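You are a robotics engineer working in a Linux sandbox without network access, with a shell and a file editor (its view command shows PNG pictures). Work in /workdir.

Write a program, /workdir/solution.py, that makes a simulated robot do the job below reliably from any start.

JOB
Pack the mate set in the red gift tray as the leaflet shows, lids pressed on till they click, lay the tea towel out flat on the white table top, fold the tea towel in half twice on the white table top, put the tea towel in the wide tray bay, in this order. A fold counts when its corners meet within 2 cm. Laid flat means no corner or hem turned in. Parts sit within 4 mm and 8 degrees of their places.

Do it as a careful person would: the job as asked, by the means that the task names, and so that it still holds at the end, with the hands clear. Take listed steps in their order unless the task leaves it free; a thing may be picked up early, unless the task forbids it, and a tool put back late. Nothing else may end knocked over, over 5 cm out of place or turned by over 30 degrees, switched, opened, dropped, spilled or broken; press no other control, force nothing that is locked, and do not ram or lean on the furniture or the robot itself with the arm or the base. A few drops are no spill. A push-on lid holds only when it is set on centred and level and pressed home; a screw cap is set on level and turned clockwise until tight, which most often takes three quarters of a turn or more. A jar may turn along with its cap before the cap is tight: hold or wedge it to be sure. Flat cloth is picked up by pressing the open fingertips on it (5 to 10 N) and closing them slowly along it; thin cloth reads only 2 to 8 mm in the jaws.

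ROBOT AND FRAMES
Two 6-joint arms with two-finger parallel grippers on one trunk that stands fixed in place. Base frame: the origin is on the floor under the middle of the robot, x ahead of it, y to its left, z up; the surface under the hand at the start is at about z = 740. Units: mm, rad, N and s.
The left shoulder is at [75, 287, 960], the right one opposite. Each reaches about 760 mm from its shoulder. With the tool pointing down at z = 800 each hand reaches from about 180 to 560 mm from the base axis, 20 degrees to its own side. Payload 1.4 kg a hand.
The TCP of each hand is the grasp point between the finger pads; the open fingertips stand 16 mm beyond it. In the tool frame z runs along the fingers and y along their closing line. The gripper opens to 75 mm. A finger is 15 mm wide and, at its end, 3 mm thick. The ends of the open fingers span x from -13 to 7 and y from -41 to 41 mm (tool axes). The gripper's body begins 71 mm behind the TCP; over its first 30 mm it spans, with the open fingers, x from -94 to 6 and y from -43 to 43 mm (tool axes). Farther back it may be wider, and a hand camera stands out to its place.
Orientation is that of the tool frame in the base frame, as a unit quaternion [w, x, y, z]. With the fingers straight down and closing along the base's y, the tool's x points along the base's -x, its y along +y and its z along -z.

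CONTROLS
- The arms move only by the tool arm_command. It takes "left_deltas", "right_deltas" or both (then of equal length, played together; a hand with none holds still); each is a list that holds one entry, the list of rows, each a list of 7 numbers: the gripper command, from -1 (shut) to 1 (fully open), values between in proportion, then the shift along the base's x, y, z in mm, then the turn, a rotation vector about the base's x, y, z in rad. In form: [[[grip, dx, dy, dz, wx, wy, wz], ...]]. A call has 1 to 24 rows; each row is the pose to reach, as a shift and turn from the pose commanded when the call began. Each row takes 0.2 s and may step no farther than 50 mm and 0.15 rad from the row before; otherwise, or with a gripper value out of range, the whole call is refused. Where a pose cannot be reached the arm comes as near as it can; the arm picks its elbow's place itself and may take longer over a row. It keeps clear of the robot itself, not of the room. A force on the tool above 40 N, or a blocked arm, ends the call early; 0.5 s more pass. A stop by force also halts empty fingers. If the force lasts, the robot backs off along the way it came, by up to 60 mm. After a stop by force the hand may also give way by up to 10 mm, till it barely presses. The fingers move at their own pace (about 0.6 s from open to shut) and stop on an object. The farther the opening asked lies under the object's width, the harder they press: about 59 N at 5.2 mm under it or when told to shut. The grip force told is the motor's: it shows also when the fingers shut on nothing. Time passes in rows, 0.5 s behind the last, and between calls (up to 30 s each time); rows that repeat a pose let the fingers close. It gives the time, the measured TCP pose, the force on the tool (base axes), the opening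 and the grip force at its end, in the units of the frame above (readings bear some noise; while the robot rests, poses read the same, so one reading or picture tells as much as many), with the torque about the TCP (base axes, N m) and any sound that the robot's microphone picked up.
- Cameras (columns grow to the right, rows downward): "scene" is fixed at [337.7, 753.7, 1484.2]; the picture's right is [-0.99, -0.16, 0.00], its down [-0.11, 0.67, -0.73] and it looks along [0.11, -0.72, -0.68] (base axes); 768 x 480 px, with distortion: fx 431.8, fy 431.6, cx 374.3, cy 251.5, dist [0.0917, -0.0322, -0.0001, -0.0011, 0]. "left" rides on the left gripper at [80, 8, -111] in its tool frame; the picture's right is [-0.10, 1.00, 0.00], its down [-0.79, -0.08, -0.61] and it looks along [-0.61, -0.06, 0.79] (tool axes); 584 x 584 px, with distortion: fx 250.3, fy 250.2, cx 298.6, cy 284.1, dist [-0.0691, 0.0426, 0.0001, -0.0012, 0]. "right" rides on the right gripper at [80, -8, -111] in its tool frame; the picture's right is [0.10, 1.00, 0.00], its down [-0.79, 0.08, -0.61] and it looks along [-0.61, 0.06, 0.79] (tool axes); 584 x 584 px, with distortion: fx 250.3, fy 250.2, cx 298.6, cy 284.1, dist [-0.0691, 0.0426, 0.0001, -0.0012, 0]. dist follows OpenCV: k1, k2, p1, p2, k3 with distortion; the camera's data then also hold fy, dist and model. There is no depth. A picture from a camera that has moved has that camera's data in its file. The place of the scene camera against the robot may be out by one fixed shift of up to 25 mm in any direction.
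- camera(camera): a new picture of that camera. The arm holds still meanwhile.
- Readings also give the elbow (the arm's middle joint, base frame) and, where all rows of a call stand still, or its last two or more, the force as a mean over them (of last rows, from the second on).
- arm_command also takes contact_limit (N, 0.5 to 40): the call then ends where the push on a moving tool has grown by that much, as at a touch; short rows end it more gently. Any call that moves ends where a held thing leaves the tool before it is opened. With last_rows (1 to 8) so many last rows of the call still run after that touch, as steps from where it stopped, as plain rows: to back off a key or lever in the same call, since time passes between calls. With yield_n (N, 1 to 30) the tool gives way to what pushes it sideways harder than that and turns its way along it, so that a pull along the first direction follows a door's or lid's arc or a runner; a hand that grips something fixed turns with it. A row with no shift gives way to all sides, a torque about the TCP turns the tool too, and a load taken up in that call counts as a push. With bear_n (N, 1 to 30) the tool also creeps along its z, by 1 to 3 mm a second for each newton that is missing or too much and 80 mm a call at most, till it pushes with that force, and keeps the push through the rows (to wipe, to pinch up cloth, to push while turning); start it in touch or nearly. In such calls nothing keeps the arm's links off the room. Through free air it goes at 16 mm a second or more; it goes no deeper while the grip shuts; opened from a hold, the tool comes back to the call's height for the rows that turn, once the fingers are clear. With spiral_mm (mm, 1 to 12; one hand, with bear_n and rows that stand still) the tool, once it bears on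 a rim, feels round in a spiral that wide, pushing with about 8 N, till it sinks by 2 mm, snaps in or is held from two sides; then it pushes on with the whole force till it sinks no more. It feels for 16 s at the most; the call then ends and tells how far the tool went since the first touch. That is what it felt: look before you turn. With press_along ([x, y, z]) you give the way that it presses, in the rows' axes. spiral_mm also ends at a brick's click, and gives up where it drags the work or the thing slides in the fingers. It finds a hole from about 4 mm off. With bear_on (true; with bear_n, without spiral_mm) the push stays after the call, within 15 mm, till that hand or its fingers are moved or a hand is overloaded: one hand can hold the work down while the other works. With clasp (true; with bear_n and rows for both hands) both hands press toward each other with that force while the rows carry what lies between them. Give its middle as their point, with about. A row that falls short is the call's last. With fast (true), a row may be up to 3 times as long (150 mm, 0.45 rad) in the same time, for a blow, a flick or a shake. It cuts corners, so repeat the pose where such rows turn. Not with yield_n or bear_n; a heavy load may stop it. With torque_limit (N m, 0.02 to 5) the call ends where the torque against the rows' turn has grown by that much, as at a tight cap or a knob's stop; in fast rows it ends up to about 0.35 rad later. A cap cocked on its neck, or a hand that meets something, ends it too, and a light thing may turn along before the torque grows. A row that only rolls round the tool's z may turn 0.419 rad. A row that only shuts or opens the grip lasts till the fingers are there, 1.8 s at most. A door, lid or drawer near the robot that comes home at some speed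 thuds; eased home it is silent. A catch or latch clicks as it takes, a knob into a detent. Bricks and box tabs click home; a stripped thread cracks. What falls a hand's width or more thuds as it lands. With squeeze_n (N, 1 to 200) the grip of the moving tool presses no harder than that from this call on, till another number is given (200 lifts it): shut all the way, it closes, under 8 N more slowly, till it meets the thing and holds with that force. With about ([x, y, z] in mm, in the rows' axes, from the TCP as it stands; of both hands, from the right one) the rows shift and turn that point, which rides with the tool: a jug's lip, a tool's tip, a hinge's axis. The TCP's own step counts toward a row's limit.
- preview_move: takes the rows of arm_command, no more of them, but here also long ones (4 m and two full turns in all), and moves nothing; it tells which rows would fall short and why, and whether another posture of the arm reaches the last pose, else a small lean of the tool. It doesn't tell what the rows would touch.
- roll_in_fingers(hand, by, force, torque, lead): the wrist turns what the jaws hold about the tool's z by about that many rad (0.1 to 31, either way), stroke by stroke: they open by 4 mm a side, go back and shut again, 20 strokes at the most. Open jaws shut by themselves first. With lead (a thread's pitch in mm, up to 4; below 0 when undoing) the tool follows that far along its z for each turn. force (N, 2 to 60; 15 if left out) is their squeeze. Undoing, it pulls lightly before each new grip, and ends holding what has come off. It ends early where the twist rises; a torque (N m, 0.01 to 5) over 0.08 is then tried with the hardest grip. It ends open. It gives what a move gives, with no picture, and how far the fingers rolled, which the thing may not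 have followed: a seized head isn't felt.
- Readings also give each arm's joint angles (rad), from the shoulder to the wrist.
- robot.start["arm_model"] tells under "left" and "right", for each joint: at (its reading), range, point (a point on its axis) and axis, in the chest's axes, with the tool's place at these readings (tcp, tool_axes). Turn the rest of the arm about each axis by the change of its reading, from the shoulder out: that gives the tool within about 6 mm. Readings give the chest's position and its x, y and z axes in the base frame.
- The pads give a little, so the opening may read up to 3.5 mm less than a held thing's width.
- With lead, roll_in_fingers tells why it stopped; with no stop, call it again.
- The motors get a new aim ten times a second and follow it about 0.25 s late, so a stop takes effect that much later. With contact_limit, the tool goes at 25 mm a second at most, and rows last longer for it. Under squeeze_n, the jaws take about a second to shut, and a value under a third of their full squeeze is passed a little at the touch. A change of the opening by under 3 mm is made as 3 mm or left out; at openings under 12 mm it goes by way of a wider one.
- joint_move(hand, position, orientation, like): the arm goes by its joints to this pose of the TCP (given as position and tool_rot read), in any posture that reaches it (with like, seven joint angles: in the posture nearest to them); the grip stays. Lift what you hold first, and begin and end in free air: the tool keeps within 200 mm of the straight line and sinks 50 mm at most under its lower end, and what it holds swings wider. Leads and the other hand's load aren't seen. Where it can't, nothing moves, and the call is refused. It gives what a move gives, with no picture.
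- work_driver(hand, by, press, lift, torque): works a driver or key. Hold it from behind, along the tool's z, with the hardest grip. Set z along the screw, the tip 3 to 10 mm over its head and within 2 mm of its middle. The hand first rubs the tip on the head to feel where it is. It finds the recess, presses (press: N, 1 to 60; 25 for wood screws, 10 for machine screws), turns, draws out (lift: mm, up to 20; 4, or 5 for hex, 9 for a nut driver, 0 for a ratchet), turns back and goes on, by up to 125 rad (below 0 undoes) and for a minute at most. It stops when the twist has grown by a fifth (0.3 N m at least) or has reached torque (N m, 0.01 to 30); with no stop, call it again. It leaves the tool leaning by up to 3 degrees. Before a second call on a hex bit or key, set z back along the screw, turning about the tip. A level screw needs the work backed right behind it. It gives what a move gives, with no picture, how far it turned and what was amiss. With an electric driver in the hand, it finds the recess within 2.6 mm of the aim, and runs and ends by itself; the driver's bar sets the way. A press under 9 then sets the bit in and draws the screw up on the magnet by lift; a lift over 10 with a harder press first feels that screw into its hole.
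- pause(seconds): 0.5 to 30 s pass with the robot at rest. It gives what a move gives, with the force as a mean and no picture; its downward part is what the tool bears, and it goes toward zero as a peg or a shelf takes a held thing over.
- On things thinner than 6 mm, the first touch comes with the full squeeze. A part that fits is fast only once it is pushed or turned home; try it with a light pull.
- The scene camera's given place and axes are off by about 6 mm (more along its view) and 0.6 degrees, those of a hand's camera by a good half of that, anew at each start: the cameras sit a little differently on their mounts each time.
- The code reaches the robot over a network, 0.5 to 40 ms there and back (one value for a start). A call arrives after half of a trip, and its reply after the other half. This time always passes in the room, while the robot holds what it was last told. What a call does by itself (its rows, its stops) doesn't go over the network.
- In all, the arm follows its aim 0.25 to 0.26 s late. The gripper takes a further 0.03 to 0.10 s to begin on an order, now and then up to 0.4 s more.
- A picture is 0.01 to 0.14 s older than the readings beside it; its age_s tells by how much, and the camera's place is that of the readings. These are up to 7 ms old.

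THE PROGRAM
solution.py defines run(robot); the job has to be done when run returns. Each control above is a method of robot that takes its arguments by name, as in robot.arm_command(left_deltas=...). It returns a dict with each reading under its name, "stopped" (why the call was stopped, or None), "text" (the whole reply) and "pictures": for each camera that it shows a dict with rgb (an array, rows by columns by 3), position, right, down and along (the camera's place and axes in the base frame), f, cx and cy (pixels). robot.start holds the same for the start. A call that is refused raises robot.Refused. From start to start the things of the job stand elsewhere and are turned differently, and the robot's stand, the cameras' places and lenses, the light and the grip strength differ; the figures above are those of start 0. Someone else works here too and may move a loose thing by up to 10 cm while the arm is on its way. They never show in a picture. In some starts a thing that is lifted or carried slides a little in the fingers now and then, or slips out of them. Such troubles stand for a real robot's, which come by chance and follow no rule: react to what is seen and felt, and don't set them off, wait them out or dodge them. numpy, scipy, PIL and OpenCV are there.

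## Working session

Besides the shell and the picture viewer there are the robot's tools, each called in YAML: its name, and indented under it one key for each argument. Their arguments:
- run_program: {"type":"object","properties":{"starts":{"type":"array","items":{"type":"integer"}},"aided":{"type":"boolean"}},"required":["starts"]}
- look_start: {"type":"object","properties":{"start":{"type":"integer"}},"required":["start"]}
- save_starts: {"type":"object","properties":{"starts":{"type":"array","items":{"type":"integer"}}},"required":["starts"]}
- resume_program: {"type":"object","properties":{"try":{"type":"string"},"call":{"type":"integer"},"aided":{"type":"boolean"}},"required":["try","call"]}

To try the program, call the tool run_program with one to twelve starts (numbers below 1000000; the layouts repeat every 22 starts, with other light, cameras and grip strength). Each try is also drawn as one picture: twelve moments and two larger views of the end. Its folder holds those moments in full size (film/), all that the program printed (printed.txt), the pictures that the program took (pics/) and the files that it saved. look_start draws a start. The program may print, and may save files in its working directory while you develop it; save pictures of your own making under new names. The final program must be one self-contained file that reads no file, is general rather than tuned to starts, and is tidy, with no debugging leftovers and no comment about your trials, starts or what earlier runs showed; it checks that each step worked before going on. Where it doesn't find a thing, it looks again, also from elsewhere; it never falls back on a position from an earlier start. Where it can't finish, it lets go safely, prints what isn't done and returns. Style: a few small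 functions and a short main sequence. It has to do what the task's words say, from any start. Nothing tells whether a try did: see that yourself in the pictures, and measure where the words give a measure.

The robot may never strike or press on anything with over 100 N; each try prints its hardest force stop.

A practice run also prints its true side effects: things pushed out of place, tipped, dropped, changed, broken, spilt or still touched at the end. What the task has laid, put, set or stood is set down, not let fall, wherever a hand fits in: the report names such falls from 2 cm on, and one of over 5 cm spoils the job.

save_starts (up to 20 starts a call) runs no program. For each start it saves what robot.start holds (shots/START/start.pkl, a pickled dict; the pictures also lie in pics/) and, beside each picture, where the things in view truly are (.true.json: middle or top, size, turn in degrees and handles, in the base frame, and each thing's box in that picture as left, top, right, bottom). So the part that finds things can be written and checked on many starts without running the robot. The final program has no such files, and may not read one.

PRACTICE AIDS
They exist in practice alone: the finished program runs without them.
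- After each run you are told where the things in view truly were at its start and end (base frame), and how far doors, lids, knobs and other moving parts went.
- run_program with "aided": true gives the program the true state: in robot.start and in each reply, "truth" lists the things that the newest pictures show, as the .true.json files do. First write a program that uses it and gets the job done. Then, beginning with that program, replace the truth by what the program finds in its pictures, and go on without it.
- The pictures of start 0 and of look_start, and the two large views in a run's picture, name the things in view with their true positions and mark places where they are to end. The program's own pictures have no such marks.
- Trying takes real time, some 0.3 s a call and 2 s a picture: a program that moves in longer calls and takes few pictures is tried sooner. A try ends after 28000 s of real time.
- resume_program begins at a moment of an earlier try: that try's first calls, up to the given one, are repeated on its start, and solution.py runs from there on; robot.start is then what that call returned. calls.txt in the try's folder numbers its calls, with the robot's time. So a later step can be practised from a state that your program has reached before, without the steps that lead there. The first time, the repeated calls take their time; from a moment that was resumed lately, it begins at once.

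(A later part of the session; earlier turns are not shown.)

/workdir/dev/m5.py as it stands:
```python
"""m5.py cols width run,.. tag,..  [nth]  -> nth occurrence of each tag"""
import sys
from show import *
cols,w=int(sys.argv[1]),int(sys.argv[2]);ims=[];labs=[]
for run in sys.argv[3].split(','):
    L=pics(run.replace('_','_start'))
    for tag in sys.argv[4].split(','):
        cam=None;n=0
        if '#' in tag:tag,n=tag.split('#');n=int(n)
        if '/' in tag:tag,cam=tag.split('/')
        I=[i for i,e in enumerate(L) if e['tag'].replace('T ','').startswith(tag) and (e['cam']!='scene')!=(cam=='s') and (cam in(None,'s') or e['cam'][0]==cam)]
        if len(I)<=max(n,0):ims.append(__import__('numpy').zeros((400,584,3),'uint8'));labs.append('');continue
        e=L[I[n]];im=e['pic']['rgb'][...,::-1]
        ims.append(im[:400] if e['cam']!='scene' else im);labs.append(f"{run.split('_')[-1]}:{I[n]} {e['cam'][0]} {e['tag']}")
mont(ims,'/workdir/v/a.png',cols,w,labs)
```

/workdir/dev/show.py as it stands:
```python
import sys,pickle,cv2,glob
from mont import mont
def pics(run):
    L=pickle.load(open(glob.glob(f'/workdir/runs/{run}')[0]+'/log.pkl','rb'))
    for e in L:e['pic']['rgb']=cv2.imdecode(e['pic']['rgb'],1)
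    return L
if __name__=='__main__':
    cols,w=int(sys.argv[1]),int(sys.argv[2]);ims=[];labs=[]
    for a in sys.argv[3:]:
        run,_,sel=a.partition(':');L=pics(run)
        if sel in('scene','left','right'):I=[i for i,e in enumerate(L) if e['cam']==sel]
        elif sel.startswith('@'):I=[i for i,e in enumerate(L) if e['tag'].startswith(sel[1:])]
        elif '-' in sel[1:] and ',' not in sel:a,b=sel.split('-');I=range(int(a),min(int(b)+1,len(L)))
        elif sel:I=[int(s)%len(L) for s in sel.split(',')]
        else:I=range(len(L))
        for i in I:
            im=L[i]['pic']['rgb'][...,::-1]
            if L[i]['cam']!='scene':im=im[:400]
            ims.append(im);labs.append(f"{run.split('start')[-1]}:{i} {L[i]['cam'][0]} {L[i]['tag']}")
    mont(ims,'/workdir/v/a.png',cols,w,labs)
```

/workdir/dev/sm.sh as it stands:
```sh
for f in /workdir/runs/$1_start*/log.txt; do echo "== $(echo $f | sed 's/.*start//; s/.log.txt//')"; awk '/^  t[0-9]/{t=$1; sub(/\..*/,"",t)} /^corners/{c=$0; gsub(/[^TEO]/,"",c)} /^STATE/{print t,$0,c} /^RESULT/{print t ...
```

```bash
cd /workdir; for r in 052 053; do bash dev/sm.sh $r | grep -E "^==|fold2|turned|held|carried|on rim|bay|place|trouble" | cut -c1-120; done | head -150; ls runs | tail -40 | tr '\n' ' '
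```

```text
== 10
== 11
== 12
== 16
== 18
== 21
== 3
== 38
== 4
== 40
== 6
== 8
== 1
t278 held 2.4 35 10 depth 14 yaw 2
t293 fold2 [9.0,4.0,9.0] 03:[4,5,-3] 12:[-12,-10,2] 32:[-10,-6,6] max 16 770.0
t313 turned way 28 swing -4 x 348 03:[-5,4,-3] 12:[7,-13,2] 32:[4,-9,6] max 15
t325 turned way 6 swing -1 x 351 03:[-5,4,-5] 12:[8,-7,14] 32:[4,-3,18] max 19
t336 turned way 6 swing 0 x 346 03:[-5,2,-9] 12:[9,-6,14] 32:[5,-1,19] max 20
t347 turned way 3 swing 0 x 351 03:[-5,-2,-11] 12:[9,-7,13] 32:[5,2,21] max 22
t355 held 0.0 35 19 depth 23 yaw 0
t364 held 0.0 35 19 depth 19 yaw 0
t373 held 0.0 35 19 depth 15 yaw 0
== 11
t339 held 51.4 35 28 depth 19 yaw 3
t350 held 2.5 35 28 depth 15 yaw 3
t367 fold2 [0.0,0.0,14.0] 03:[10,5,-2] 12:[-2,-13,0] 32:[-2,-31,2] max 31 765.0
t387 turned way 32 swing -2 x 351 03:[-4,11,-2] 12:[12,-3,0] 32:[30,-6,2] max 31
t398 turned way 4 swing 0 x 351 03:[-5,10,-6] 12:[13,2,9] 32:[30,2,15] max 34
t410 held 55.1 35 37 depth 23 yaw 0
t420 held 3.0 35 37 depth 19 yaw 0
t432 carried 03:[6,10,0] 12:[10,2,9] 32:[14,-10,-4] max 20
t437 on rim 03:[0,2,-2] 12:[9,-5,-6] 32:[21,-6,-12] max 26
t448 bay [-46.7 115.9] 38 [100.] 03:[1,2,-2] 12:[10,-6,-6] 32:[23,-8,-10] max 27 802.0
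t461 bay [-12.3 -18.8] 6 [25.] 03:[1,2,-3] 12:[13,-5,3] 32:[25,-1,2] max 26 774.0
t474 bay [-14.5  -5.8] 1 [44.] 03:[4,2,-3] 12:[14,-3,5] 32:[23,2,6] max 27 773.0
t474 place [[103,77,9],[90,70,11],[76,73,6],[99,75,12]]
t816 held 2.6 35 28 depth 18 yaw 5
t832 fold2 [3.0,5.0,11.0] 03:[37,-10,2] 12:[1,4,-4] 32:[-37,26,-4] max 45 763.0
t851 turned way 25 swing -2 x 353 03:[18,36,1] 12:[-3,1,-4] 32:[-34,-34,-4] max 48
t861 turned way 8 swing -2 x 357 03:[17,31,-17] 12:[-5,-2,-9] 32:[-34,-31,8] max 47
t871 turned way 7 swing 1 x 353 03:[15,25,-25] 12:[-4,-5,-7] 32:[-31,-27,19] max 45
t882 turned way 4 swing 1 x 355 03:[15,25,-29] 12:[-4,-7,-6] 32:[-32,-28,23] max 48
t893 held 53.0 35 37 depth 23 yaw 1
t903 held 4.4 35 37 depth 19 yaw 1
t915 carried 03:[36,19,5] 12:[-5,5,-3] 32:[-57,-8,-3] max 58
t920 on rim 03:[61,3,18] 12:[-2,5,-5] 32:[-72,4,-16] max 74
t930 bay [-28. 124.] 36 [100.] 03:[66,5,17] 12:[-2,4,-5] 32:[-78,2,-15] max 79 798.0
t943 bay [-2.7  4.6] 2 [0.] 03:[20,-1,1] 12:[-3,2,-3] 32:[-39,4,-3] max 39 786.0
t943 place [[97,85,2],[113,84,1],[116,82,4],[77,86,1]]
== 16
t735 held 2.6 35 4 depth 14 yaw 2
t751 fold2 [0.0,13.0,15.0] 03:[17,12,3] 12:[-4,-9,2] 32:[-10,-26,2] max 28 764.0
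t770 turned way 30 swing -2 x 345 03:[-10,17,2] 12:[8,-5,1] 32:[24,-10,2] max 26
t781 turned way 7 swing -1 x 346 03:[-11,17,0] 12:[8,-4,4] 32:[24,-8,7] max 26
t791 turned way 5 swing -1 x 346 03:[-11,17,-2] 12:[8,0,12] 32:[24,-4,16] max 29
t801 turned way 5 swing -1 x 346 03:[-11,17,-2] 12:[8,-1,12] 32:[24,-5,16] max 29
t809 held 3.8 35 10 depth 23 yaw -1
t821 carried 03:[-15,17,7] 12:[-17,-10,-18] 32:[19,-15,-4] max 39
t826 on rim 03:[-7,11,6] 12:[9,2,3] 32:[24,3,3] max 24
t836 bay [-18.2  98.9] 10 [14.] 03:[-9,12,0] 12:[9,1,3] 32:[25,2,5] max 26 799.0
t848 bay [-6.3 -5.2] -4 [4.] 03:[-11,11,3] 12:[8,2,1] 32:[25,4,0] max 25 785.0
t848 place [[93,82,4],[87,69,2],[79,67,1],[104,71,1]]
== 3
t557 held 2.6 35 4 depth 19 yaw 3
t573 fold2 [1.0,5.0,13.0] 03:[1,0,-5] 12:[-2,-3,1] 32:[0,-13,5] max 14 758.0
t591 turned way 26 swing -4 x 357 03:[1,1,-4] 12:[3,-1,1] 32:[12,0,5] max 13
t601 turned way 8 swing 0 x 353 03:[2,-2,-6] 12:[3,2,5] 32:[11,6,10] max 16
t611 turned way 8 swing 0 x 353 03:[2,-2,-5] 12:[3,2,5] 32:[11,7,9] max 16
t620 turned way 7 swing 0 x 353 03:[2,-5,-5] 12:[2,5,2] 32:[11,12,6] max 17
t630 turned way 4 swing 2 x 348 03:[2,-5,-4] 12:[2,5,1] 32:[10,11,3] max 15
t638 held 4.1 35 7 depth 23 yaw 2
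t649 carried 03:[-8,7,-15] 12:[-7,-10,-9] 32:[7,-10,5] max 20
t655 on rim 03:[-2,-2,-10] 12:[10,2,7] 32:[35,-1,23] max 42
t664 bay [-17.4 109.5] 13 [100.] 03:[-1,-1,-7] 12:[15,6,11] 32:[42,1,26] max 49 801.0
t677 bay [-11.2  -0.6] -3 [20.] 03:[1,1,-3] 12:[30,3,0] 32:[44,1,3] max 45 776.0
t677 place [[102,84,1],[87,85,1],[57,82,1],[101,83,4]]
== 31
t401 held 2.4 35 16 depth 14 yaw 1
t416 fold2 [7.0,11.0,8.0] 03:[5,6,-4] 12:[-10,-13,0] 32:[-15,-9,7] max 19 766.0
t435 turned way 25 swing -4 x 338 03:[-6,6,-3] 12:[12,-11,0] 32:[8,-15,6] max 18
t446 turned way 8 swing -3 x 343 03:[-7,4,-7] 12:[12,-6,12] 32:[8,-8,21] max 24
t457 turned way 4 swing -2 x 343 03:[-7,1,-9] 12:[13,-4,12] 32:[8,-2,25] max 26
t465 held 0.0 35 22 depth 23 yaw -2
t473 held 0.0 35 22 depth 19 yaw -2
t483 held 0.0 35 22 depth 15 yaw -2
== 37
t503 trouble the folded towel is not where it should be
t759 trouble the folded towel is not where it should be
== 39
== 50
t481 trouble the folded towel is not where it should be
t783 held 2.3 35 16 depth 15 yaw -3
t800 fold2 [0.0,100.0,43.0] 03:[-3,-8,22] 12:[-7,2,-1] 32:[-17,26,14] max 45 778.0
t824 trouble the folded towel is not where it should be
== 66
t647 held 2.6 35 4 depth 17 yaw 4
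t664 fold2 [5.0,8.0,17.0] 03:[13,10,-1] 12:[-4,-7,2] 32:[-12,-27,2] max 30 765.0
t682 turned way 20 swing -1 x 351 03:[-8,13,-2] 12:[7,-4,2] 32:[25,-13,2] max 28
t694 turned way 4 swing 0 x 349 03:[-8,13,-3] 12:[6,-2,12] 32:[24,-10,13] max 29
t701 held 1.9 35 4 depth 23 yaw 0
t713 carried 03:[-4,11,14] 12:[4,-3,-9] 32:[19,-9,-10] max 23
t718 on rim 03:[-36,0,11] 12:[13,-21,-2] 32:[38,-19,-6] max 43
t728 bay [-23.4  78.9] 10 [100.] 03:[-35,5,12] 12:[12,-20,-10] 32:[36,-21,-15] max 44 799.0
t742 bay [-6.5 -6.8] -6 [100.] 03:[-10,17,0] 12:[30,-14,4] 32:[50,-24,-3] max 56 782.0
t742 place [[89,70,1],[79,63,8],[49,77,4],[99,53,1]]
t852 trouble the towel is not to be seen
t860 trouble the towel is not to be seen
t868 trouble the towel is not to be seen
t876 trouble the towel is not to be seen
t885 trouble the towel is not to be seen
t893 trouble the towel is not to be seen
t901 trouble the towel is not to be seen
t909 trouble the towel is not to be seen
t917 trouble the towel is not to be seen
t926 trouble the towel is not to be seen
t934 trouble the towel is not to be seen
t942 trouble the towel is not to be seen
t950 trouble the towel is not to be seen
t958 trouble the towel is not to be seen
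t967 trouble the towel is not to be seen
t975 trouble the towel is not to be seen
t983 trouble the towel is not to be seen
t991 trouble the towel is not to be seen
t999 trouble the towel is not to be seen
t1007 trouble the towel is not to be seen
== 73
t271 held 2.6 35 25 depth 17 yaw 6
t288 fold2 [4.0,9.0,12.0] 03:[1,-6,-3] 12:[-4,-3,1] 32:[-2,-7,5] max 13 761.0
t307 turned way 27 swing -4 x 352 03:[6,-1,-3] 12:[2,-2,1] 32:[6,-1,5] max 12
t318 turned way 7 swing 1 x 350 03:[5,-2,-1] 12:[1,3,6] 32:[5,6,9] max 13
t328 turned way 9 swing 1 x 349 03:[6,-2,-1] 12:[1,7,7] 32:[5,10,9] max 16
t339 turned way 6 swing 0 x 350 03:[6,-3,-1] 12:[0,7,3] 32:[5,11,5] max 14
t350 turned way 3 swing 0 x 350 03:[6,-3,-1] 12:[0,8,3] 32:[5,12,5] max 15
t358 held 4.1 35 37 depth 23 yaw 0
t370 carried 03:[5,6,-10] 12:[1,-2,-1] 32:[1,-5,5] max 13
t376 on rim 03:[-3,-1,-11] 12:[11,-1,6] 32:[25,4,17] max 30
t385 bay [-18.8 144.3] 39 [100.] 03:[-3,-2,-10] 12:[9,4,4] 32:[25,5,14] max 29 809.0
t399 bay [ -1.6 -26.9] 1 [9.] 03:[1,-1,-1] 12:[4,7,1] 32:[13,16,3] max 21 787.0
t409 bay [-3.6 -6.3] 2 [18.] 03:[1,-1,-2] 12:[4,7,1] 32:[14,16,4] max 22 789.0
t409 place [[120,69,3],[109,61,2],[105,54,1],[119,70,5]]
== 76
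t690 held 2.3 35 4 depth 17 yaw 0
t705 fold2 [0.0,1.0,10.0] 03:[2,1,-7] 12:[-4,-8,1] 32:[-3,-20,7] max 21 759.0
t723 turned way 26 swing -5 x 345 03:[0,2,-6] 12:[6,-4,1] 32:[17,-3,7] max 19
t735 turned way 6 swing -2 x 342 03:[1,0,-6] 12:[7,0,10] 32:[17,4,16] max 24
t745 turned way 5 swing -1 x 341 03:[1,-1,-7] 12:[7,1,10] 32:[17,5,16] max 24
t754 turned way 5 swing -1 x 340 03:[0,0,-7] 12:[6,1,9] 32:[17,5,16] max 24
t764 turned way 4 swing 0 x 339 03:[0,-3,-8] 12:[7,2,7] 32:[17,8,14] max 23
t772 held 0.0 35 4 depth 23 yaw 0
t780 held 0.0 35 4 depth 19 yaw 0
051_start25 051_start26 051_start29 051_start34 052_start10 052_start11 052_start12 052_start16 052_start18 052_start21 052_start3 052_start38 052_start4 052_start40 052_start6 052_start8 053_start1 053_start11 053_start16 053_start3 053_start31 053_start37 053_start39 053_start50 053_start66 053_start73 053_start76 053_start8 054_start1 054_start11 054_start16 054_start31 054_start37 054_start39 054_start50 054_start66 054_start73 054_start76 054_start78 054_start8 
```

```bash
cd /workdir; for r in 053 054; do bash dev/sm.sh $r | grep -E "^==|hems|fold1 " | cut -c1-130; done; cd dev; python3 m5.py 4 400 054_1,054_37,054_50,054_66 "fold1 aim#0,fold1 aim#1,fold1 check#0,fold1 check#1"
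```

```text
== 1
t225 hems 453 419 [[403,410],[402,22],[460,-7],[430,459]]
t253 fold1 [[9.0],[7.0]] 03:[6,-9,0] 12:[-13,-9,2] 32:[-36,475,1] max 485
== 11
t287 hems 436 426 [[404,487],[408,80],[441,49],[425,506]]
t315 fold1 [[1.0],[8.0]] 03:[5,-6,1] 12:[-4,-15,1] 32:[-20,451,0] max 466
t763 hems 447 421 [[406,57],[399,450],[424,502],[411,36]]
t792 fold1 [[0.0],[7.0]] 03:[35,-14,5] 12:[3,-7,5] 32:[4,-465,0] max 481
== 16
t588 hems 445 414 [[403,358],[411,-32],[451,-52],[420,413]]
t617 fold1 [[0.0],[17.0]] 03:[18,-14,0] 12:[-4,-10,11] 32:[-46,474,0] max 486
t672 hems 441 420 [[416,356],[409,-33],[448,-56],[425,412]]
t700 fold1 [[4.0],[12.0]] 03:[6,-12,2] 12:[-6,-7,10] 32:[-29,477,0] max 485
== 3
t497 hems 439 423 [[401,349],[406,-26],[444,-74],[421,393]]
t523 fold1 [[1.0],[2.0]] 03:[3,-3,7] 12:[-2,-4,3] 32:[-18,475,0] max 479
t1089 hems 454 441 [[407,-36],[389,345],[445,395],[458,-72]]
== 31
t340 hems 449 415 [[406,392],[406,14],[454,-18],[420,449]]
t368 fold1 [[10.0],[13.0]] 03:[7,-12,2] 12:[-10,-14,2] 32:[-40,474,5] max 489
== 37
t312 hems 454 416 [[405,378],[397,-42],[467,-56],[427,415]]
t341 fold1 [[15.0],[100.0]] 03:[-6,-23,2] 12:[-19,-20,1] 32:[-64,465,0] max 487
t389 hems 396 378 [[426,344],[404,-42],[463,-44],[375,422]]
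t416 fold1 [[100.0],[100.0]] 03:[26,-45,0] 12:[-74,-42,0] 32:[-74,471,0] max 513
t479 hems 388 386 [[399,349],[396,-35],[420,90],[379,322]]
t733 hems 379 401 [[404,421],[456,-28],[419,-43],[396,374]]
== 39
== 50
t454 hems 343 399 [[428,423],[406,20],[456,9],[421,469]]
t720 hems 439 394 [[393,446],[441,-16],[409,18],[395,411]]
t748 fold1 [[4.0],[0.0]] 03:[-3,12,-6] 12:[-7,2,-1] 32:[-43,455,5] max 469
== 66
t586 hems 450 416 [[414,366],[402,-34],[453,-64],[429,405]]
t614 fold1 [[5.0],[1.0]] 03:[11,-8,3] 12:[-7,-5,8] 32:[-28,476,0] max 482
== 73
t217 hems 464 428 [[409,452],[403,73],[463,38],[448,504]]
t245 fold1 [[5.0],[2.0]] 03:[-2,-1,3] 12:[-5,-2,5] 32:[-21,476,0] max 478
== 76
t621 hems 442 419 [[412,345],[407,-25],[447,-71],[432,399]]
t646 fold1 [[4.0],[6.0]] 03:[2,-9,5] 12:[-5,-8,3] 32:[-13,477,0] max 485
== 8
t562 hems 441 431 [[404,369],[411,-28],[445,-75],[440,390]]
t589 fold1 [[5.0],[11.0]] 03:[5,-9,-4] 12:[6,6,3] 32:[0,468,9] max 468
== 1
t317 hems 440 398 [[414,427],[407,21],[450,-2],[407,466]]
t345 fold1 [[0.0],[100.0]] 03:[4,-17,4] 12:[-2,-13,1] 32:[-39,473,0] max 487
== 11
== 16
== 31
== 37
t302 hems 444 403 [[405,356],[406,-28],[453,-61],[411,407]]
t330 fold1 [[0.0],[100.0]] 03:[6,-14,8] 12:[-3,-6,7] 32:[-57,459,1] max 468
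== 39
t344 hems 439 437 [[406,371],[399,-19],[437,-78],[462,372]]
t372 fold1 [[5.0],[0.0]] 03:[-9,-6,-21] 12:[-8,46,1] 32:[26,443,23] max 444
== 50
t473 hems 444 396 [[415,421],[408,26],[444,-2],[413,457]]
t501 fold1 [[4.0],[100.0]] 03:[8,-33,-11] 12:[12,-5,4] 32:[-27,470,12] max 477
== 66
t445 hems 437 411 [[420,381],[408,-23],[440,-63],[419,402]]
t472 fold1 [[0.0],[100.0]] 03:[3,-5,-2] 12:[7,2,2] 32:[-17,467,12] max 467
== 73
== 76
t446 hems 449 412 [[412,384],[406,-27],[452,-59],[422,410]]
t475 fold1 [[0.0],[2.0]] 03:[3,-9,3] 12:[1,-2,4] 32:[-37,471,0] max 475
== 78
t272 hems 449 424 [[406,389],[406,-17],[450,-58],[435,408]]
t300 fold1 [[0.0],[11.0]] 03:[1,-7,4] 12:[0,-1,3] 32:[-15,460,0] max 461
== 8
t288 hems 447 443 [[406,370],[406,-21],[449,-78],[461,385]]
t314 fold1 [[14.0],[8.0]] 03:[-14,7,1] 12:[6,12,2] 32:[16,462,4] max 469
```

View /workdir/v/a.png

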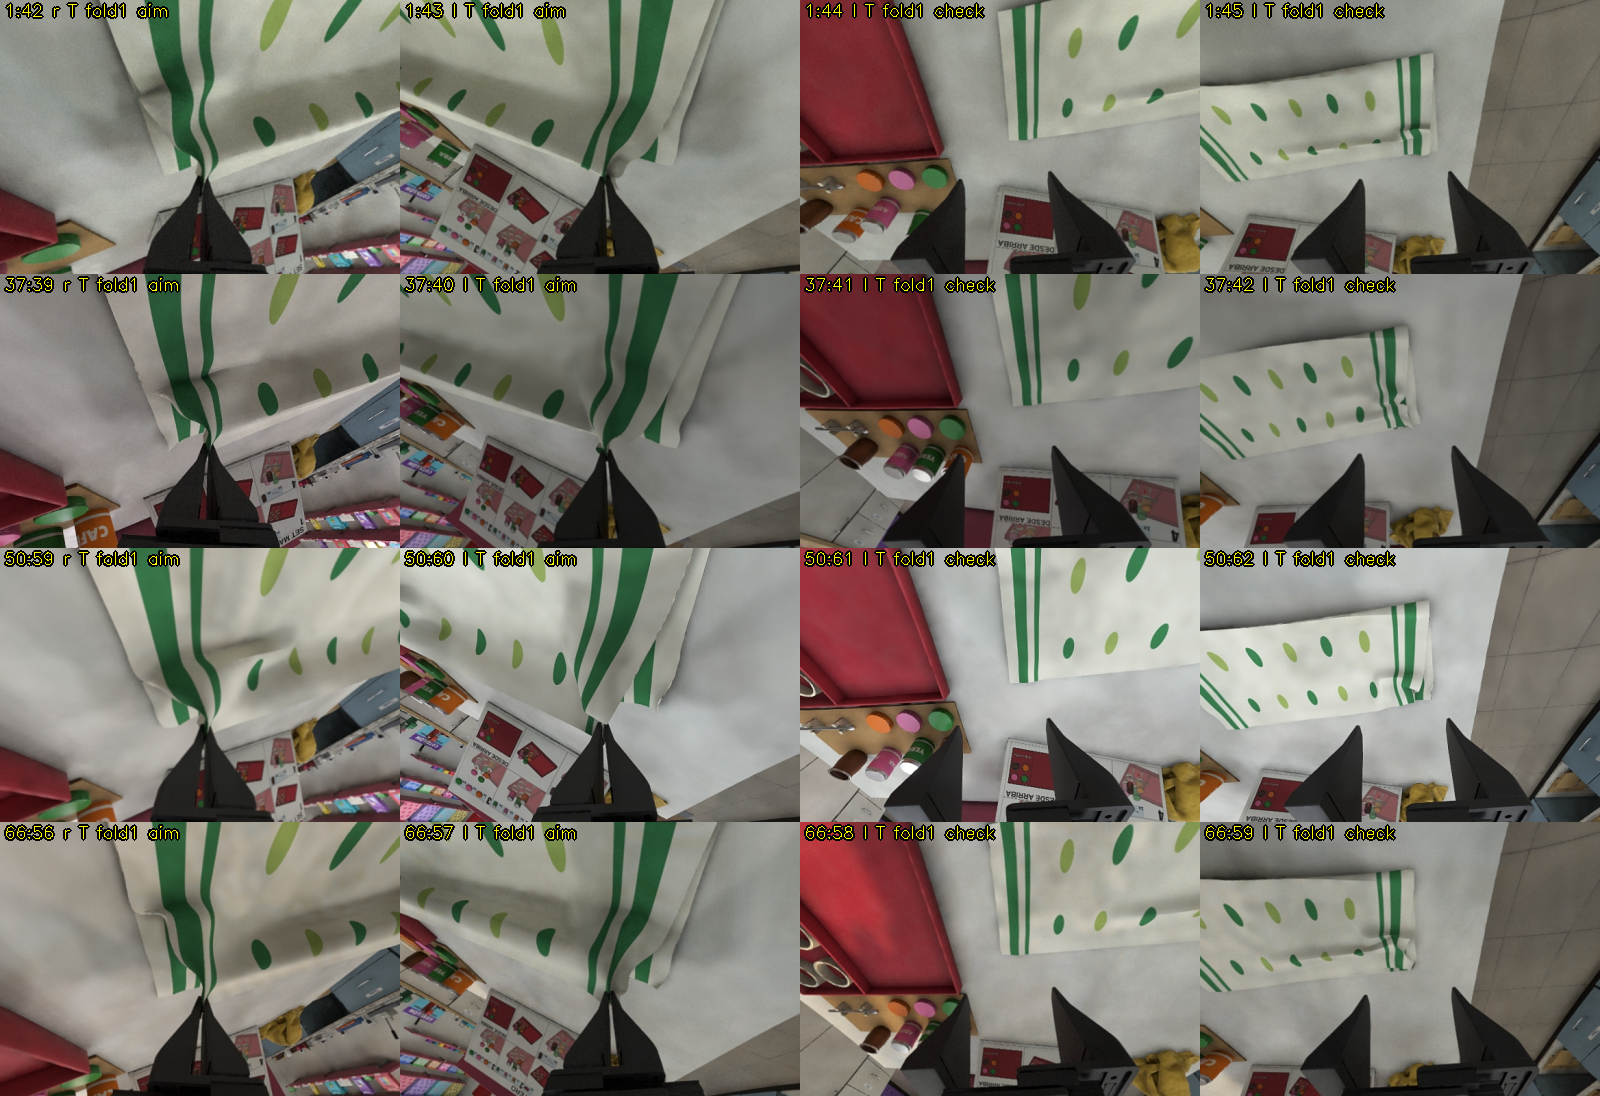

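```bash
cd /workdir; bash dev/sm.sh 054 | grep -E "^==|STATE| lay |fold2|trouble" | cut -c1-130; grep -n "def doubt" -B12 -A8 src/pack.py
```

```text
== 1
t42 STATE 0 [-318,-494,-235,-246,-321,-274],[0,0,18,0],0.16,825.0 [] 
t149 lay near 380
t167 STATE 1 [6,4,-25,3,-9,4],[0,0,0,11],0.96,755.0 [near] OOO
t242 lay far 387
t261 STATE 2 [8,5,4,4,9,4],[1,0,0,0],0.99,747.0 [near,far] OOOO
t345 trouble the corners of the first fold do not meet
t353 STATE 0 [5,-124,-332,-336,-94,10],[4,1,0,0],0.48,765.0 [] OOO
t408 lay near 397
t426 STATE 1 [1,-98,-299,-331,-126,7],[1,3,0,0],0.5,770.0 [near] OO
t474 lay far 379
t493 STATE 2 [-30,-124,-10,-320,-144,-25],[2,2,0,0],0.56,778.0 [near,far] OO
t513 STATE 3 [-30,-124,-10,-320,-144,-25],[2,2,0,0],0.56,778.0 [near,far,near] OO
== 11
t42 STATE 0 [-302,-482,-203,-233,-275,-227],[0,0,14,0],0.19,820.0 [] 
t136 lay near 380
t155 STATE 1 [-153,-191,5,-228,-100,-1],[0,0,0,0],0.54,778.0 [near] O
t213 lay near 377
t231 STATE 2 [-137,-194,-11,-244,-99,-3],[0,0,0,0],0.52,778.0 [near,near] OO
t286 lay near 376
t305 STATE 3 [-22,-12,-23,-76,-61,6],[0,16,2,2],0.89,765.0 [near,near,near] OO
t360 lay far 366
t380 STATE 4 [-32,1,3,-31,-46,0],[0,19,0,2],0.98,760.0 [near,near,near,far] OOOO
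t429 lay near 378
t448 STATE 5 [-5,-5,6,-39,-13,8],[0,0,0,0],0.94,761.0 [near,near,near,far,near] OOE
t502 lay far 363
t521 STATE 6 [-9,11,2,-10,-19,4],[0,5,2,0],0.98,756.0 [near,near,near,far,near,far] OOOT
== 16
t41 STATE 0 [-298,-488,-227,-231,-292,-266],[0,0,0,0],0.18,815.0 [] 
t126 lay near 374
t145 STATE 1 [5,9,-28,5,-40,-24],[0,1,0,0],0.97,753.0 [near] OOO
t211 lay far 375
t230 STATE 2 [6,11,-13,7,-23,-15],[0,2,0,0],0.99,753.0 [near,far] EOOO
t280 lay near 371
t299 STATE 3 [4,7,-21,-4,-28,-11],[0,2,0,0],0.96,755.0 [near,far,near] OOO
t376 STATE 4 [4,7,-21,-4,-28,-11],[0,2,0,0],0.96,755.0 [near,far,near,far] OOO
t427 lay near 374
t445 STATE 5 [8,-4,-17,-28,-32,-19],[0,2,0,0],0.94,764.0 [near,far,near,far,near] OO
t523 STATE 6 [8,-4,-17,-28,-32,-19],[0,2,0,0],0.94,764.0 [near,far,near,far,near,far] OO
== 31
t41 STATE 0 [-309,-481,-233,-228,-311,-282],[0,0,0,0],0.19,821.0 [] 
t223 STATE 1 [-78,-194,-194,-236,-150,-76],[0,0,2,0],0.49,791.0 [near] O
t318 lay far 458
t356 lay near 436
t374 STATE 2 [-198,-192,-283,-197,-254,-24],[0,0,0,0],0.33,795.0 [near,near] O
t440 lay far 527
t483 lay near 396
t501 STATE 3 [-40,-80,-17,-103,-404,-290],[17,2,0,10],0.39,765.0 [near,near,near] E
== 37
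t41 STATE 0 [-306,-497,-241,-242,-315,-287],[0,0,7,0],0.17,820.0 [] 
t145 lay near 376
t163 STATE 1 [9,-36,-11,-11,-10,-49],[0,0,0,0],0.95,761.0 [near] EOO
t232 lay far 372
t251 STATE 2 [6,7,2,-3,3,7],[5,1,0,0],1.0,750.0 [near,far] OOOO
t330 trouble the corners of the first fold do not meet
t338 STATE 0 [-11,-133,-334,-342,-113,-2],[9,7,0,1],0.49,762.0 [] OOO
t413 lay near 393
t431 STATE 1 [-8,-106,-307,-330,-128,7],[1,4,5,0],0.45,778.0 [near] EEO
t493 lay far 510
== 39
t41 STATE 0 [-298,-488,-225,-228,-291,-259],[0,0,5,0],0.18,823.0 [] 
t130 lay near 395
t148 STATE 1 [7,5,-4,3,3,3],[0,0,0,1],0.99,749.0 [near] OOO
t200 lay far 407
t219 STATE 2 [-5,3,-3,-8,-11,3],[0,0,0,0],0.99,750.0 [near,far] OOOE
t272 lay near 381
t290 STATE 3 [-12,7,-3,-14,-25,2],[0,0,1,0],0.98,753.0 [near,far,near] OOOE
t415 fold2 [11.0,21.0,25.0] 03:[-14,15,-1] 12:[-9,45,1] 32:[17,22,34] max 50 776.0
== 50
t42 STATE 0 [-309,-492,-226,-238,-302,-269],[0,0,15,0],0.18,819.0 [] T
t147 lay near 401
t165 STATE 1 [6,-11,-14,-7,-14,-21],[0,2,0,0],0.95,761.0 [near] OO
t233 lay far 395
t252 STATE 2 [-5,-6,-6,5,4,3],[2,2,5,3],0.99,757.0 [near,far] OOEO
t304 lay near 387
t323 STATE 3 [-3,-2,-32,0,-42,-26],[0,2,3,0],0.93,759.0 [near,far,near] EOO
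t392 lay far 396
t412 STATE 4 [9,4,3,6,7,-1],[0,2,3,4],1.0,752.0 [near,far,near,far] OOOO
t501 trouble the corners of the first fold do not meet
t510 STATE 0 [-22,-144,-315,-336,-105,6],[1,4,0,12],0.5,760.0 [] OOOT
== 66
t42 STATE 0 [-298,-485,-233,-240,-299,-270],[0,0,8,0],0.17,822.0 [] 
t165 lay near 378
t184 STATE 1 [3,7,-16,3,-41,-34],[0,0,0,10],0.96,756.0 [near] OOO
t239 lay far 384
t258 STATE 2 [6,10,-16,7,-20,-11],[0,0,0,0],0.98,754.0 [near,far] OEOO
t308 lay near 376
t327 STATE 3 [-1,5,-31,-5,-57,-33],[0,0,0,0],0.94,762.0 [near,far,near] OOO
t371 lay far 377
t391 STATE 4 [8,10,-11,5,-16,-10],[0,0,1,0],0.99,750.0 [near,far,near,far] OEOO
t472 trouble the corners of the first fold do not meet
t480 STATE 0 [-5,-119,-343,-342,-116,2],[10,2,0,12],0.49,759.0 [] OOO
== 73
t42 STATE 0 [-308,-492,-198,-239,-276,-232],[0,0,8,1],0.19,820.0 [] 
t144 STATE 1 [-238,-319,-291,-299,-307,-160],[0,0,0,40],0.33,781.0 [near] TT
t209 lay far 366
t228 STATE 2 [-11,8,-26,-13,-38,2],[0,0,0,0],0.96,763.0 [near,far] OO
t283 lay near 377
t303 STATE 3 [-8,9,-6,-37,-43,-1],[0,0,0,0],0.96,758.0 [near,far,near] OEOO
t356 lay far 378
t376 STATE 4 [-15,16,3,-11,-27,9],[0,0,0,1],0.99,749.0 [near,far,near,far] EOO
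t426 lay near 377
t446 STATE 5 [-9,7,-27,-23,-41,5],[0,0,0,2],0.95,765.0 [near,far,near,far,near] EOO
t501 lay far 376
t520 STATE 6 [-13,14,3,-11,-22,10],[0,0,0,2],0.99,748.0 [near,far,near,far,near,far] EOO
== 76
t41 STATE 0 [-311,-484,-226,-237,-304,-258],[0,0,0,0],0.18,818.0 [] 
t158 lay near 363
t177 STATE 1 [8,-25,-85,1,-61,-46],[0,2,0,0],0.9,772.0 [near] OO
t230 lay far 388
t250 STATE 2 [3,2,-26,0,-16,-1],[0,0,0,7],0.97,755.0 [near,far] OEEO
t300 lay near 379
t318 STATE 3 [-5,6,-28,-6,-26,7],[1,1,1,5],0.94,760.0 [near,far,near] OOO
t372 lay far 386
t391 STATE 4 [6,6,1,2,5,6],[2,1,1,6],0.99,749.0 [near,far,near,far] OOOO
t525 fold2 [0.0,25.0,21.0] 03:[-12,3,-24] 12:[2,-1,4] 32:[0,8,27] max 28 768.0
== 78
t41 STATE 0 [-311,-484,-233,-227,-311,-274],[0,0,0,0],0.18,817.0 [] 
t137 lay near 383
t156 STATE 1 [8,4,-13,-3,-8,-2],[0,0,5,1],0.97,755.0 [near] OOOO
t201 lay far 396
t220 STATE 2 [8,9,5,2,2,0],[0,0,2,0],0.98,748.0 [near,far] OOOO
t340 fold2 [0.0,0.0,6.0] 03:[6,4,-1] 12:[2,0,2] 32:[2,-4,5] max 9 767.0
== 8
t41 STATE 0 [-316,-502,-218,-241,-302,-268],[0,0,21,0],0.17,824.0 [] 
t147 lay near 383
t165 STATE 1 [-2,-25,-67,3,-33,-20],[4,2,1,2],0.91,771.0 [near] OO
t221 lay far 397
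t240 STATE 2 [7,6,-5,3,-5,-5],[0,3,3,1],1.0,756.0 [near,far] OOOO
t368 fold2 [15.0,23.0,23.0] 03:[0,-12,11] 12:[7,13,3] 32:[7,19,5] max 21 770.0
26-        """The y of the tray's left side. The towel is worked on between there and the table's left edge."""
27-        return placed(self.tray, TRAY_CORNERS)[:, 1].max()
28-
29-    @property
30-    def right_edge(self):
31-        """The y at which the right end of the spread towel is to lie."""
32-        return max(self.tray_edge + 50, -70)
33-
34-    @property
35-    def late(self):
36-        return max(self.left.time, self.right.time) > PATIENCE
37-
38:    def doubt(self, reason):
39-        """Gives up the present try, unless it is too late for another."""
40-        if not self.late:
41-            raise Trouble(reason)
42-        print(f"In doubt: {reason}.")
43-
44-    def tops(self, *left_out):
45-        return np.reshape([placed(pose, HEIGHTS[key[0]] * UP) for key, pose in self.poses.items() if key not in left_out], (-1, 3))
46-
```

```bash
cd /workdir/dev; cat c1.py | head -60; cat dry11.py; ls
```

```text
from off import *
import re,os
S=load('core','vision','tray')
np.set_printoptions(precision=2)
def frame(run):
    t=open(glob.glob(f'/workdir/runs/{run}')[0]+'/log.txt').read();m=re.search(r'^cal \[([^\]]*)\]',t,re.M)
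    if not m:return frame(max(r for r in map(os.path.basename,glob.glob('/workdir/runs/*_'+run.split('_')[1])) if r<run))
    return np.array(m.group(1).split(),float)
N={'green yerba tin':('tin','green'),'pink sugar tin':('tin','pink'),'orange coffee tin':('tin','orange'),'wooden mate cup':('cup','cup'),'green tin lid':('lid','green'),'pink tin lid':('lid','pink'),'orange tin lid':('lid','orange')}
def data(run):
    L=log(run);est=frame(run);t0=next(th(e,'red gift tray') for e in L if th(e,'red gift tray'))['centre']
    for e in L:e['d']=est-S.at(t0,740)
    return L
if __name__=='__main__':
  C={};im=np.full((600,900,3),255,np.uint8)
  for s in(0,3,7,12):
    for e in data(f'008_start{s}')[8:]:
        if not e['tag'].startswith(('survey','hover','near','up','done')):continue
        v=replay(S,e)
        for t in e['truth']:
            if t['name'] in N and t['tilt']<12:
                c=t['centre']+e['d'];u=S.unit(S.at(v.eye[0]-c,0));k=N[t['name']]
                P=c+np.array([u*27+[0,0,z] for z in(-15,15,20)]) if k[0]!='lid' else S.circle(c+[0,0,8],12,count=6)
                if v.shows(P).all():
                    uv=v.project(P);C.setdefault(k,[]).append([np.median(S.sample(l,uv)) for l in(v.r-v.g,v.g-v.b,v.r)])
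            if t['name']=='mate set board':
                P=np.array([t['centre']+e['d']+[-72,y,-12] for y in(-190,-30,60,130)])
                if v.shows(P).all():C.setdefault(('board',),[]).append([np.median(S.sample(l,v.project(P))) for l in(v.r-v.g,v.g-v.b,v.r)])
        sub=(v.free>0)&(np.random.rand(584,584)<.004)
        for a,b,c in zip((v.r-v.g)[sub],(v.g-v.b)[sub],v.raw[sub]):cv2.circle(im,(int(450+a*250),int(430-b*200)),1,tuple(int(x) for x in c[::-1]),-1)
  for k,c in C.items():print(k,len(c),np.percentile(c,[8,50,92],axis=0).T.round(2).tolist())
  for a in np.arange(-1.5,2.1,.5):cv2.line(im,(int(450+a*250),0),(int(450+a*250),600),(200,200,200));cv2.line(im,(0,int(430-a*200)),(900,int(430-a*200)),(200,200,200))
  cv2.imwrite('../v/a.png',im)
from fake import *
np.set_printoptions(precision=1,suppress=True,linewidth=200)
G['STOP']=1e9
for te,tx,tn in ((-178,360,180),(-78,310,90)):
    G['V']['turn']=tn
    b=G['Bench'](G['Arm'](R,'left'),G['Arm'](R,'right'),(np.array([tx,te-212.5,740.]),np.eye(3)));b.d=np.zeros(3)
    G['BENCH'].append(b);G['TAG'][0]='T';G['say']('=====',te)
    R.towel=(at([208,b.right_edge+10],742),about(2,np.pi/2)@about(0,np.pi));R.size=(460,345)
    four=G['spread'](b,False);print('spread',[f[0] for f in four],R.t)
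    old=G['stretch']
    def stretch(*a):
        r=old(*a);y=r[b.right];R.towel=(at([430,y-29],742),about(2,np.pi/2));R.size=(460,172)
        return {b.right:y,b.left:y+402}
    G['stretch']=stretch;G['table_edge']=lambda *a:te+705
    t=G['first_fold'](b,[f.point for f in four[2:]]);print('fold1',t[0],G['heading'](t[1][:,0]),R.t);G['stretch']=old
    o=G['shove']
    def shove(arm,end,*a,**k):
        m=o(arm,end,*a,**k);R.towel=G['joined'](G['joined'](m,G['undone'](end)),R.towel);print('  shove',end[0],'->',m[0],round(G['heading'](m[1][:,0])));return m
    G['shove']=shove
    c=G['second_fold'](b,t);print('fold2',c[0],G['heading'](c[1][:,0]),R.t);R.size=(230,172)
    G['park'](b.right,600)
    h=G['take_packet'](b,c);print('tilt',h,'tips',G['tips'](b.left))
    ot=G['travel']
    def travel(paths,*a,**k):
        for arm,p in paths.items():
            for q in p: print('    ',q[0],q[1][:,2]*100,np.degrees(arm.joints(*q)).round(),round(G['off_base'](q)),round((G['placed'](q,G['HAND_BALLS'][:,:3])[:,2]-G['HAND_BALLS'][:,3]).min()-740))
        return ot(paths,*a,**k)
    G['travel']=travel
    e=G['lay_on_rim'](b,h);print('rim',e[0],G['heading'](e[1][:,0]),'bay',G['placed'](b.tray,G['BAY']),R.t);G['travel']=ot
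    R.towel=G['joined'](e,(np.array([0,-86,0.]),np.eye(3)))
    G['draw_into_bay'](b,e);G['shove']=o;print(R.t)
c1.py
ch1.py
ch2.py
ch3.py
ch4.py
ch5.py
chain.py
crop.py
cz.py
dry.py
dry10.py
dry11.py
dry2.py
dry3.py
dry4.py
dry5.py
dry6.py
dry7.py
dry8.py
dry9.py
e1.py
e2.py
e3.py
e4.py
e5.py
e54.py
e55.py
e6.py
e60.py
e61.py
e62.py
ear.pkl
ears.py
ed.py
fake.py
fing.py
fit1.py
fit2.pkl
fit2.py
fit3.py
g1.py
g2.py
g3.py
h2.py
h3.py
heap.py
k1.pkl
k1.py
k2.py
k3.py
kin.py
l1.py
l2.py
last.sh
lean.pkl
lg.sh
lib0.py
lidstat.py
ln.py
m1.py
m2.py
m3.py
m4.py
m5.py
mont.py
off.py
p1.py
q1.py
q10.py
q2.py
q3.py
q4.out
q4.py
q5.py
q6.py
q7.py
q8.py
q9.py
r1.py
r2.py
r3.py
r4.py
reach6.py
s1.py
s2.py
s3.py
s4.py
s5.py
sc.py
show.py
sm.sh
stack.pkl
state.py
sum.py
sum2.py
t1.py
t2.py
top.py
vis.py
w1.py
w2.py
w3.py
w4.py
z.py
zc.py
zk.py
zs.py
zz.py
```

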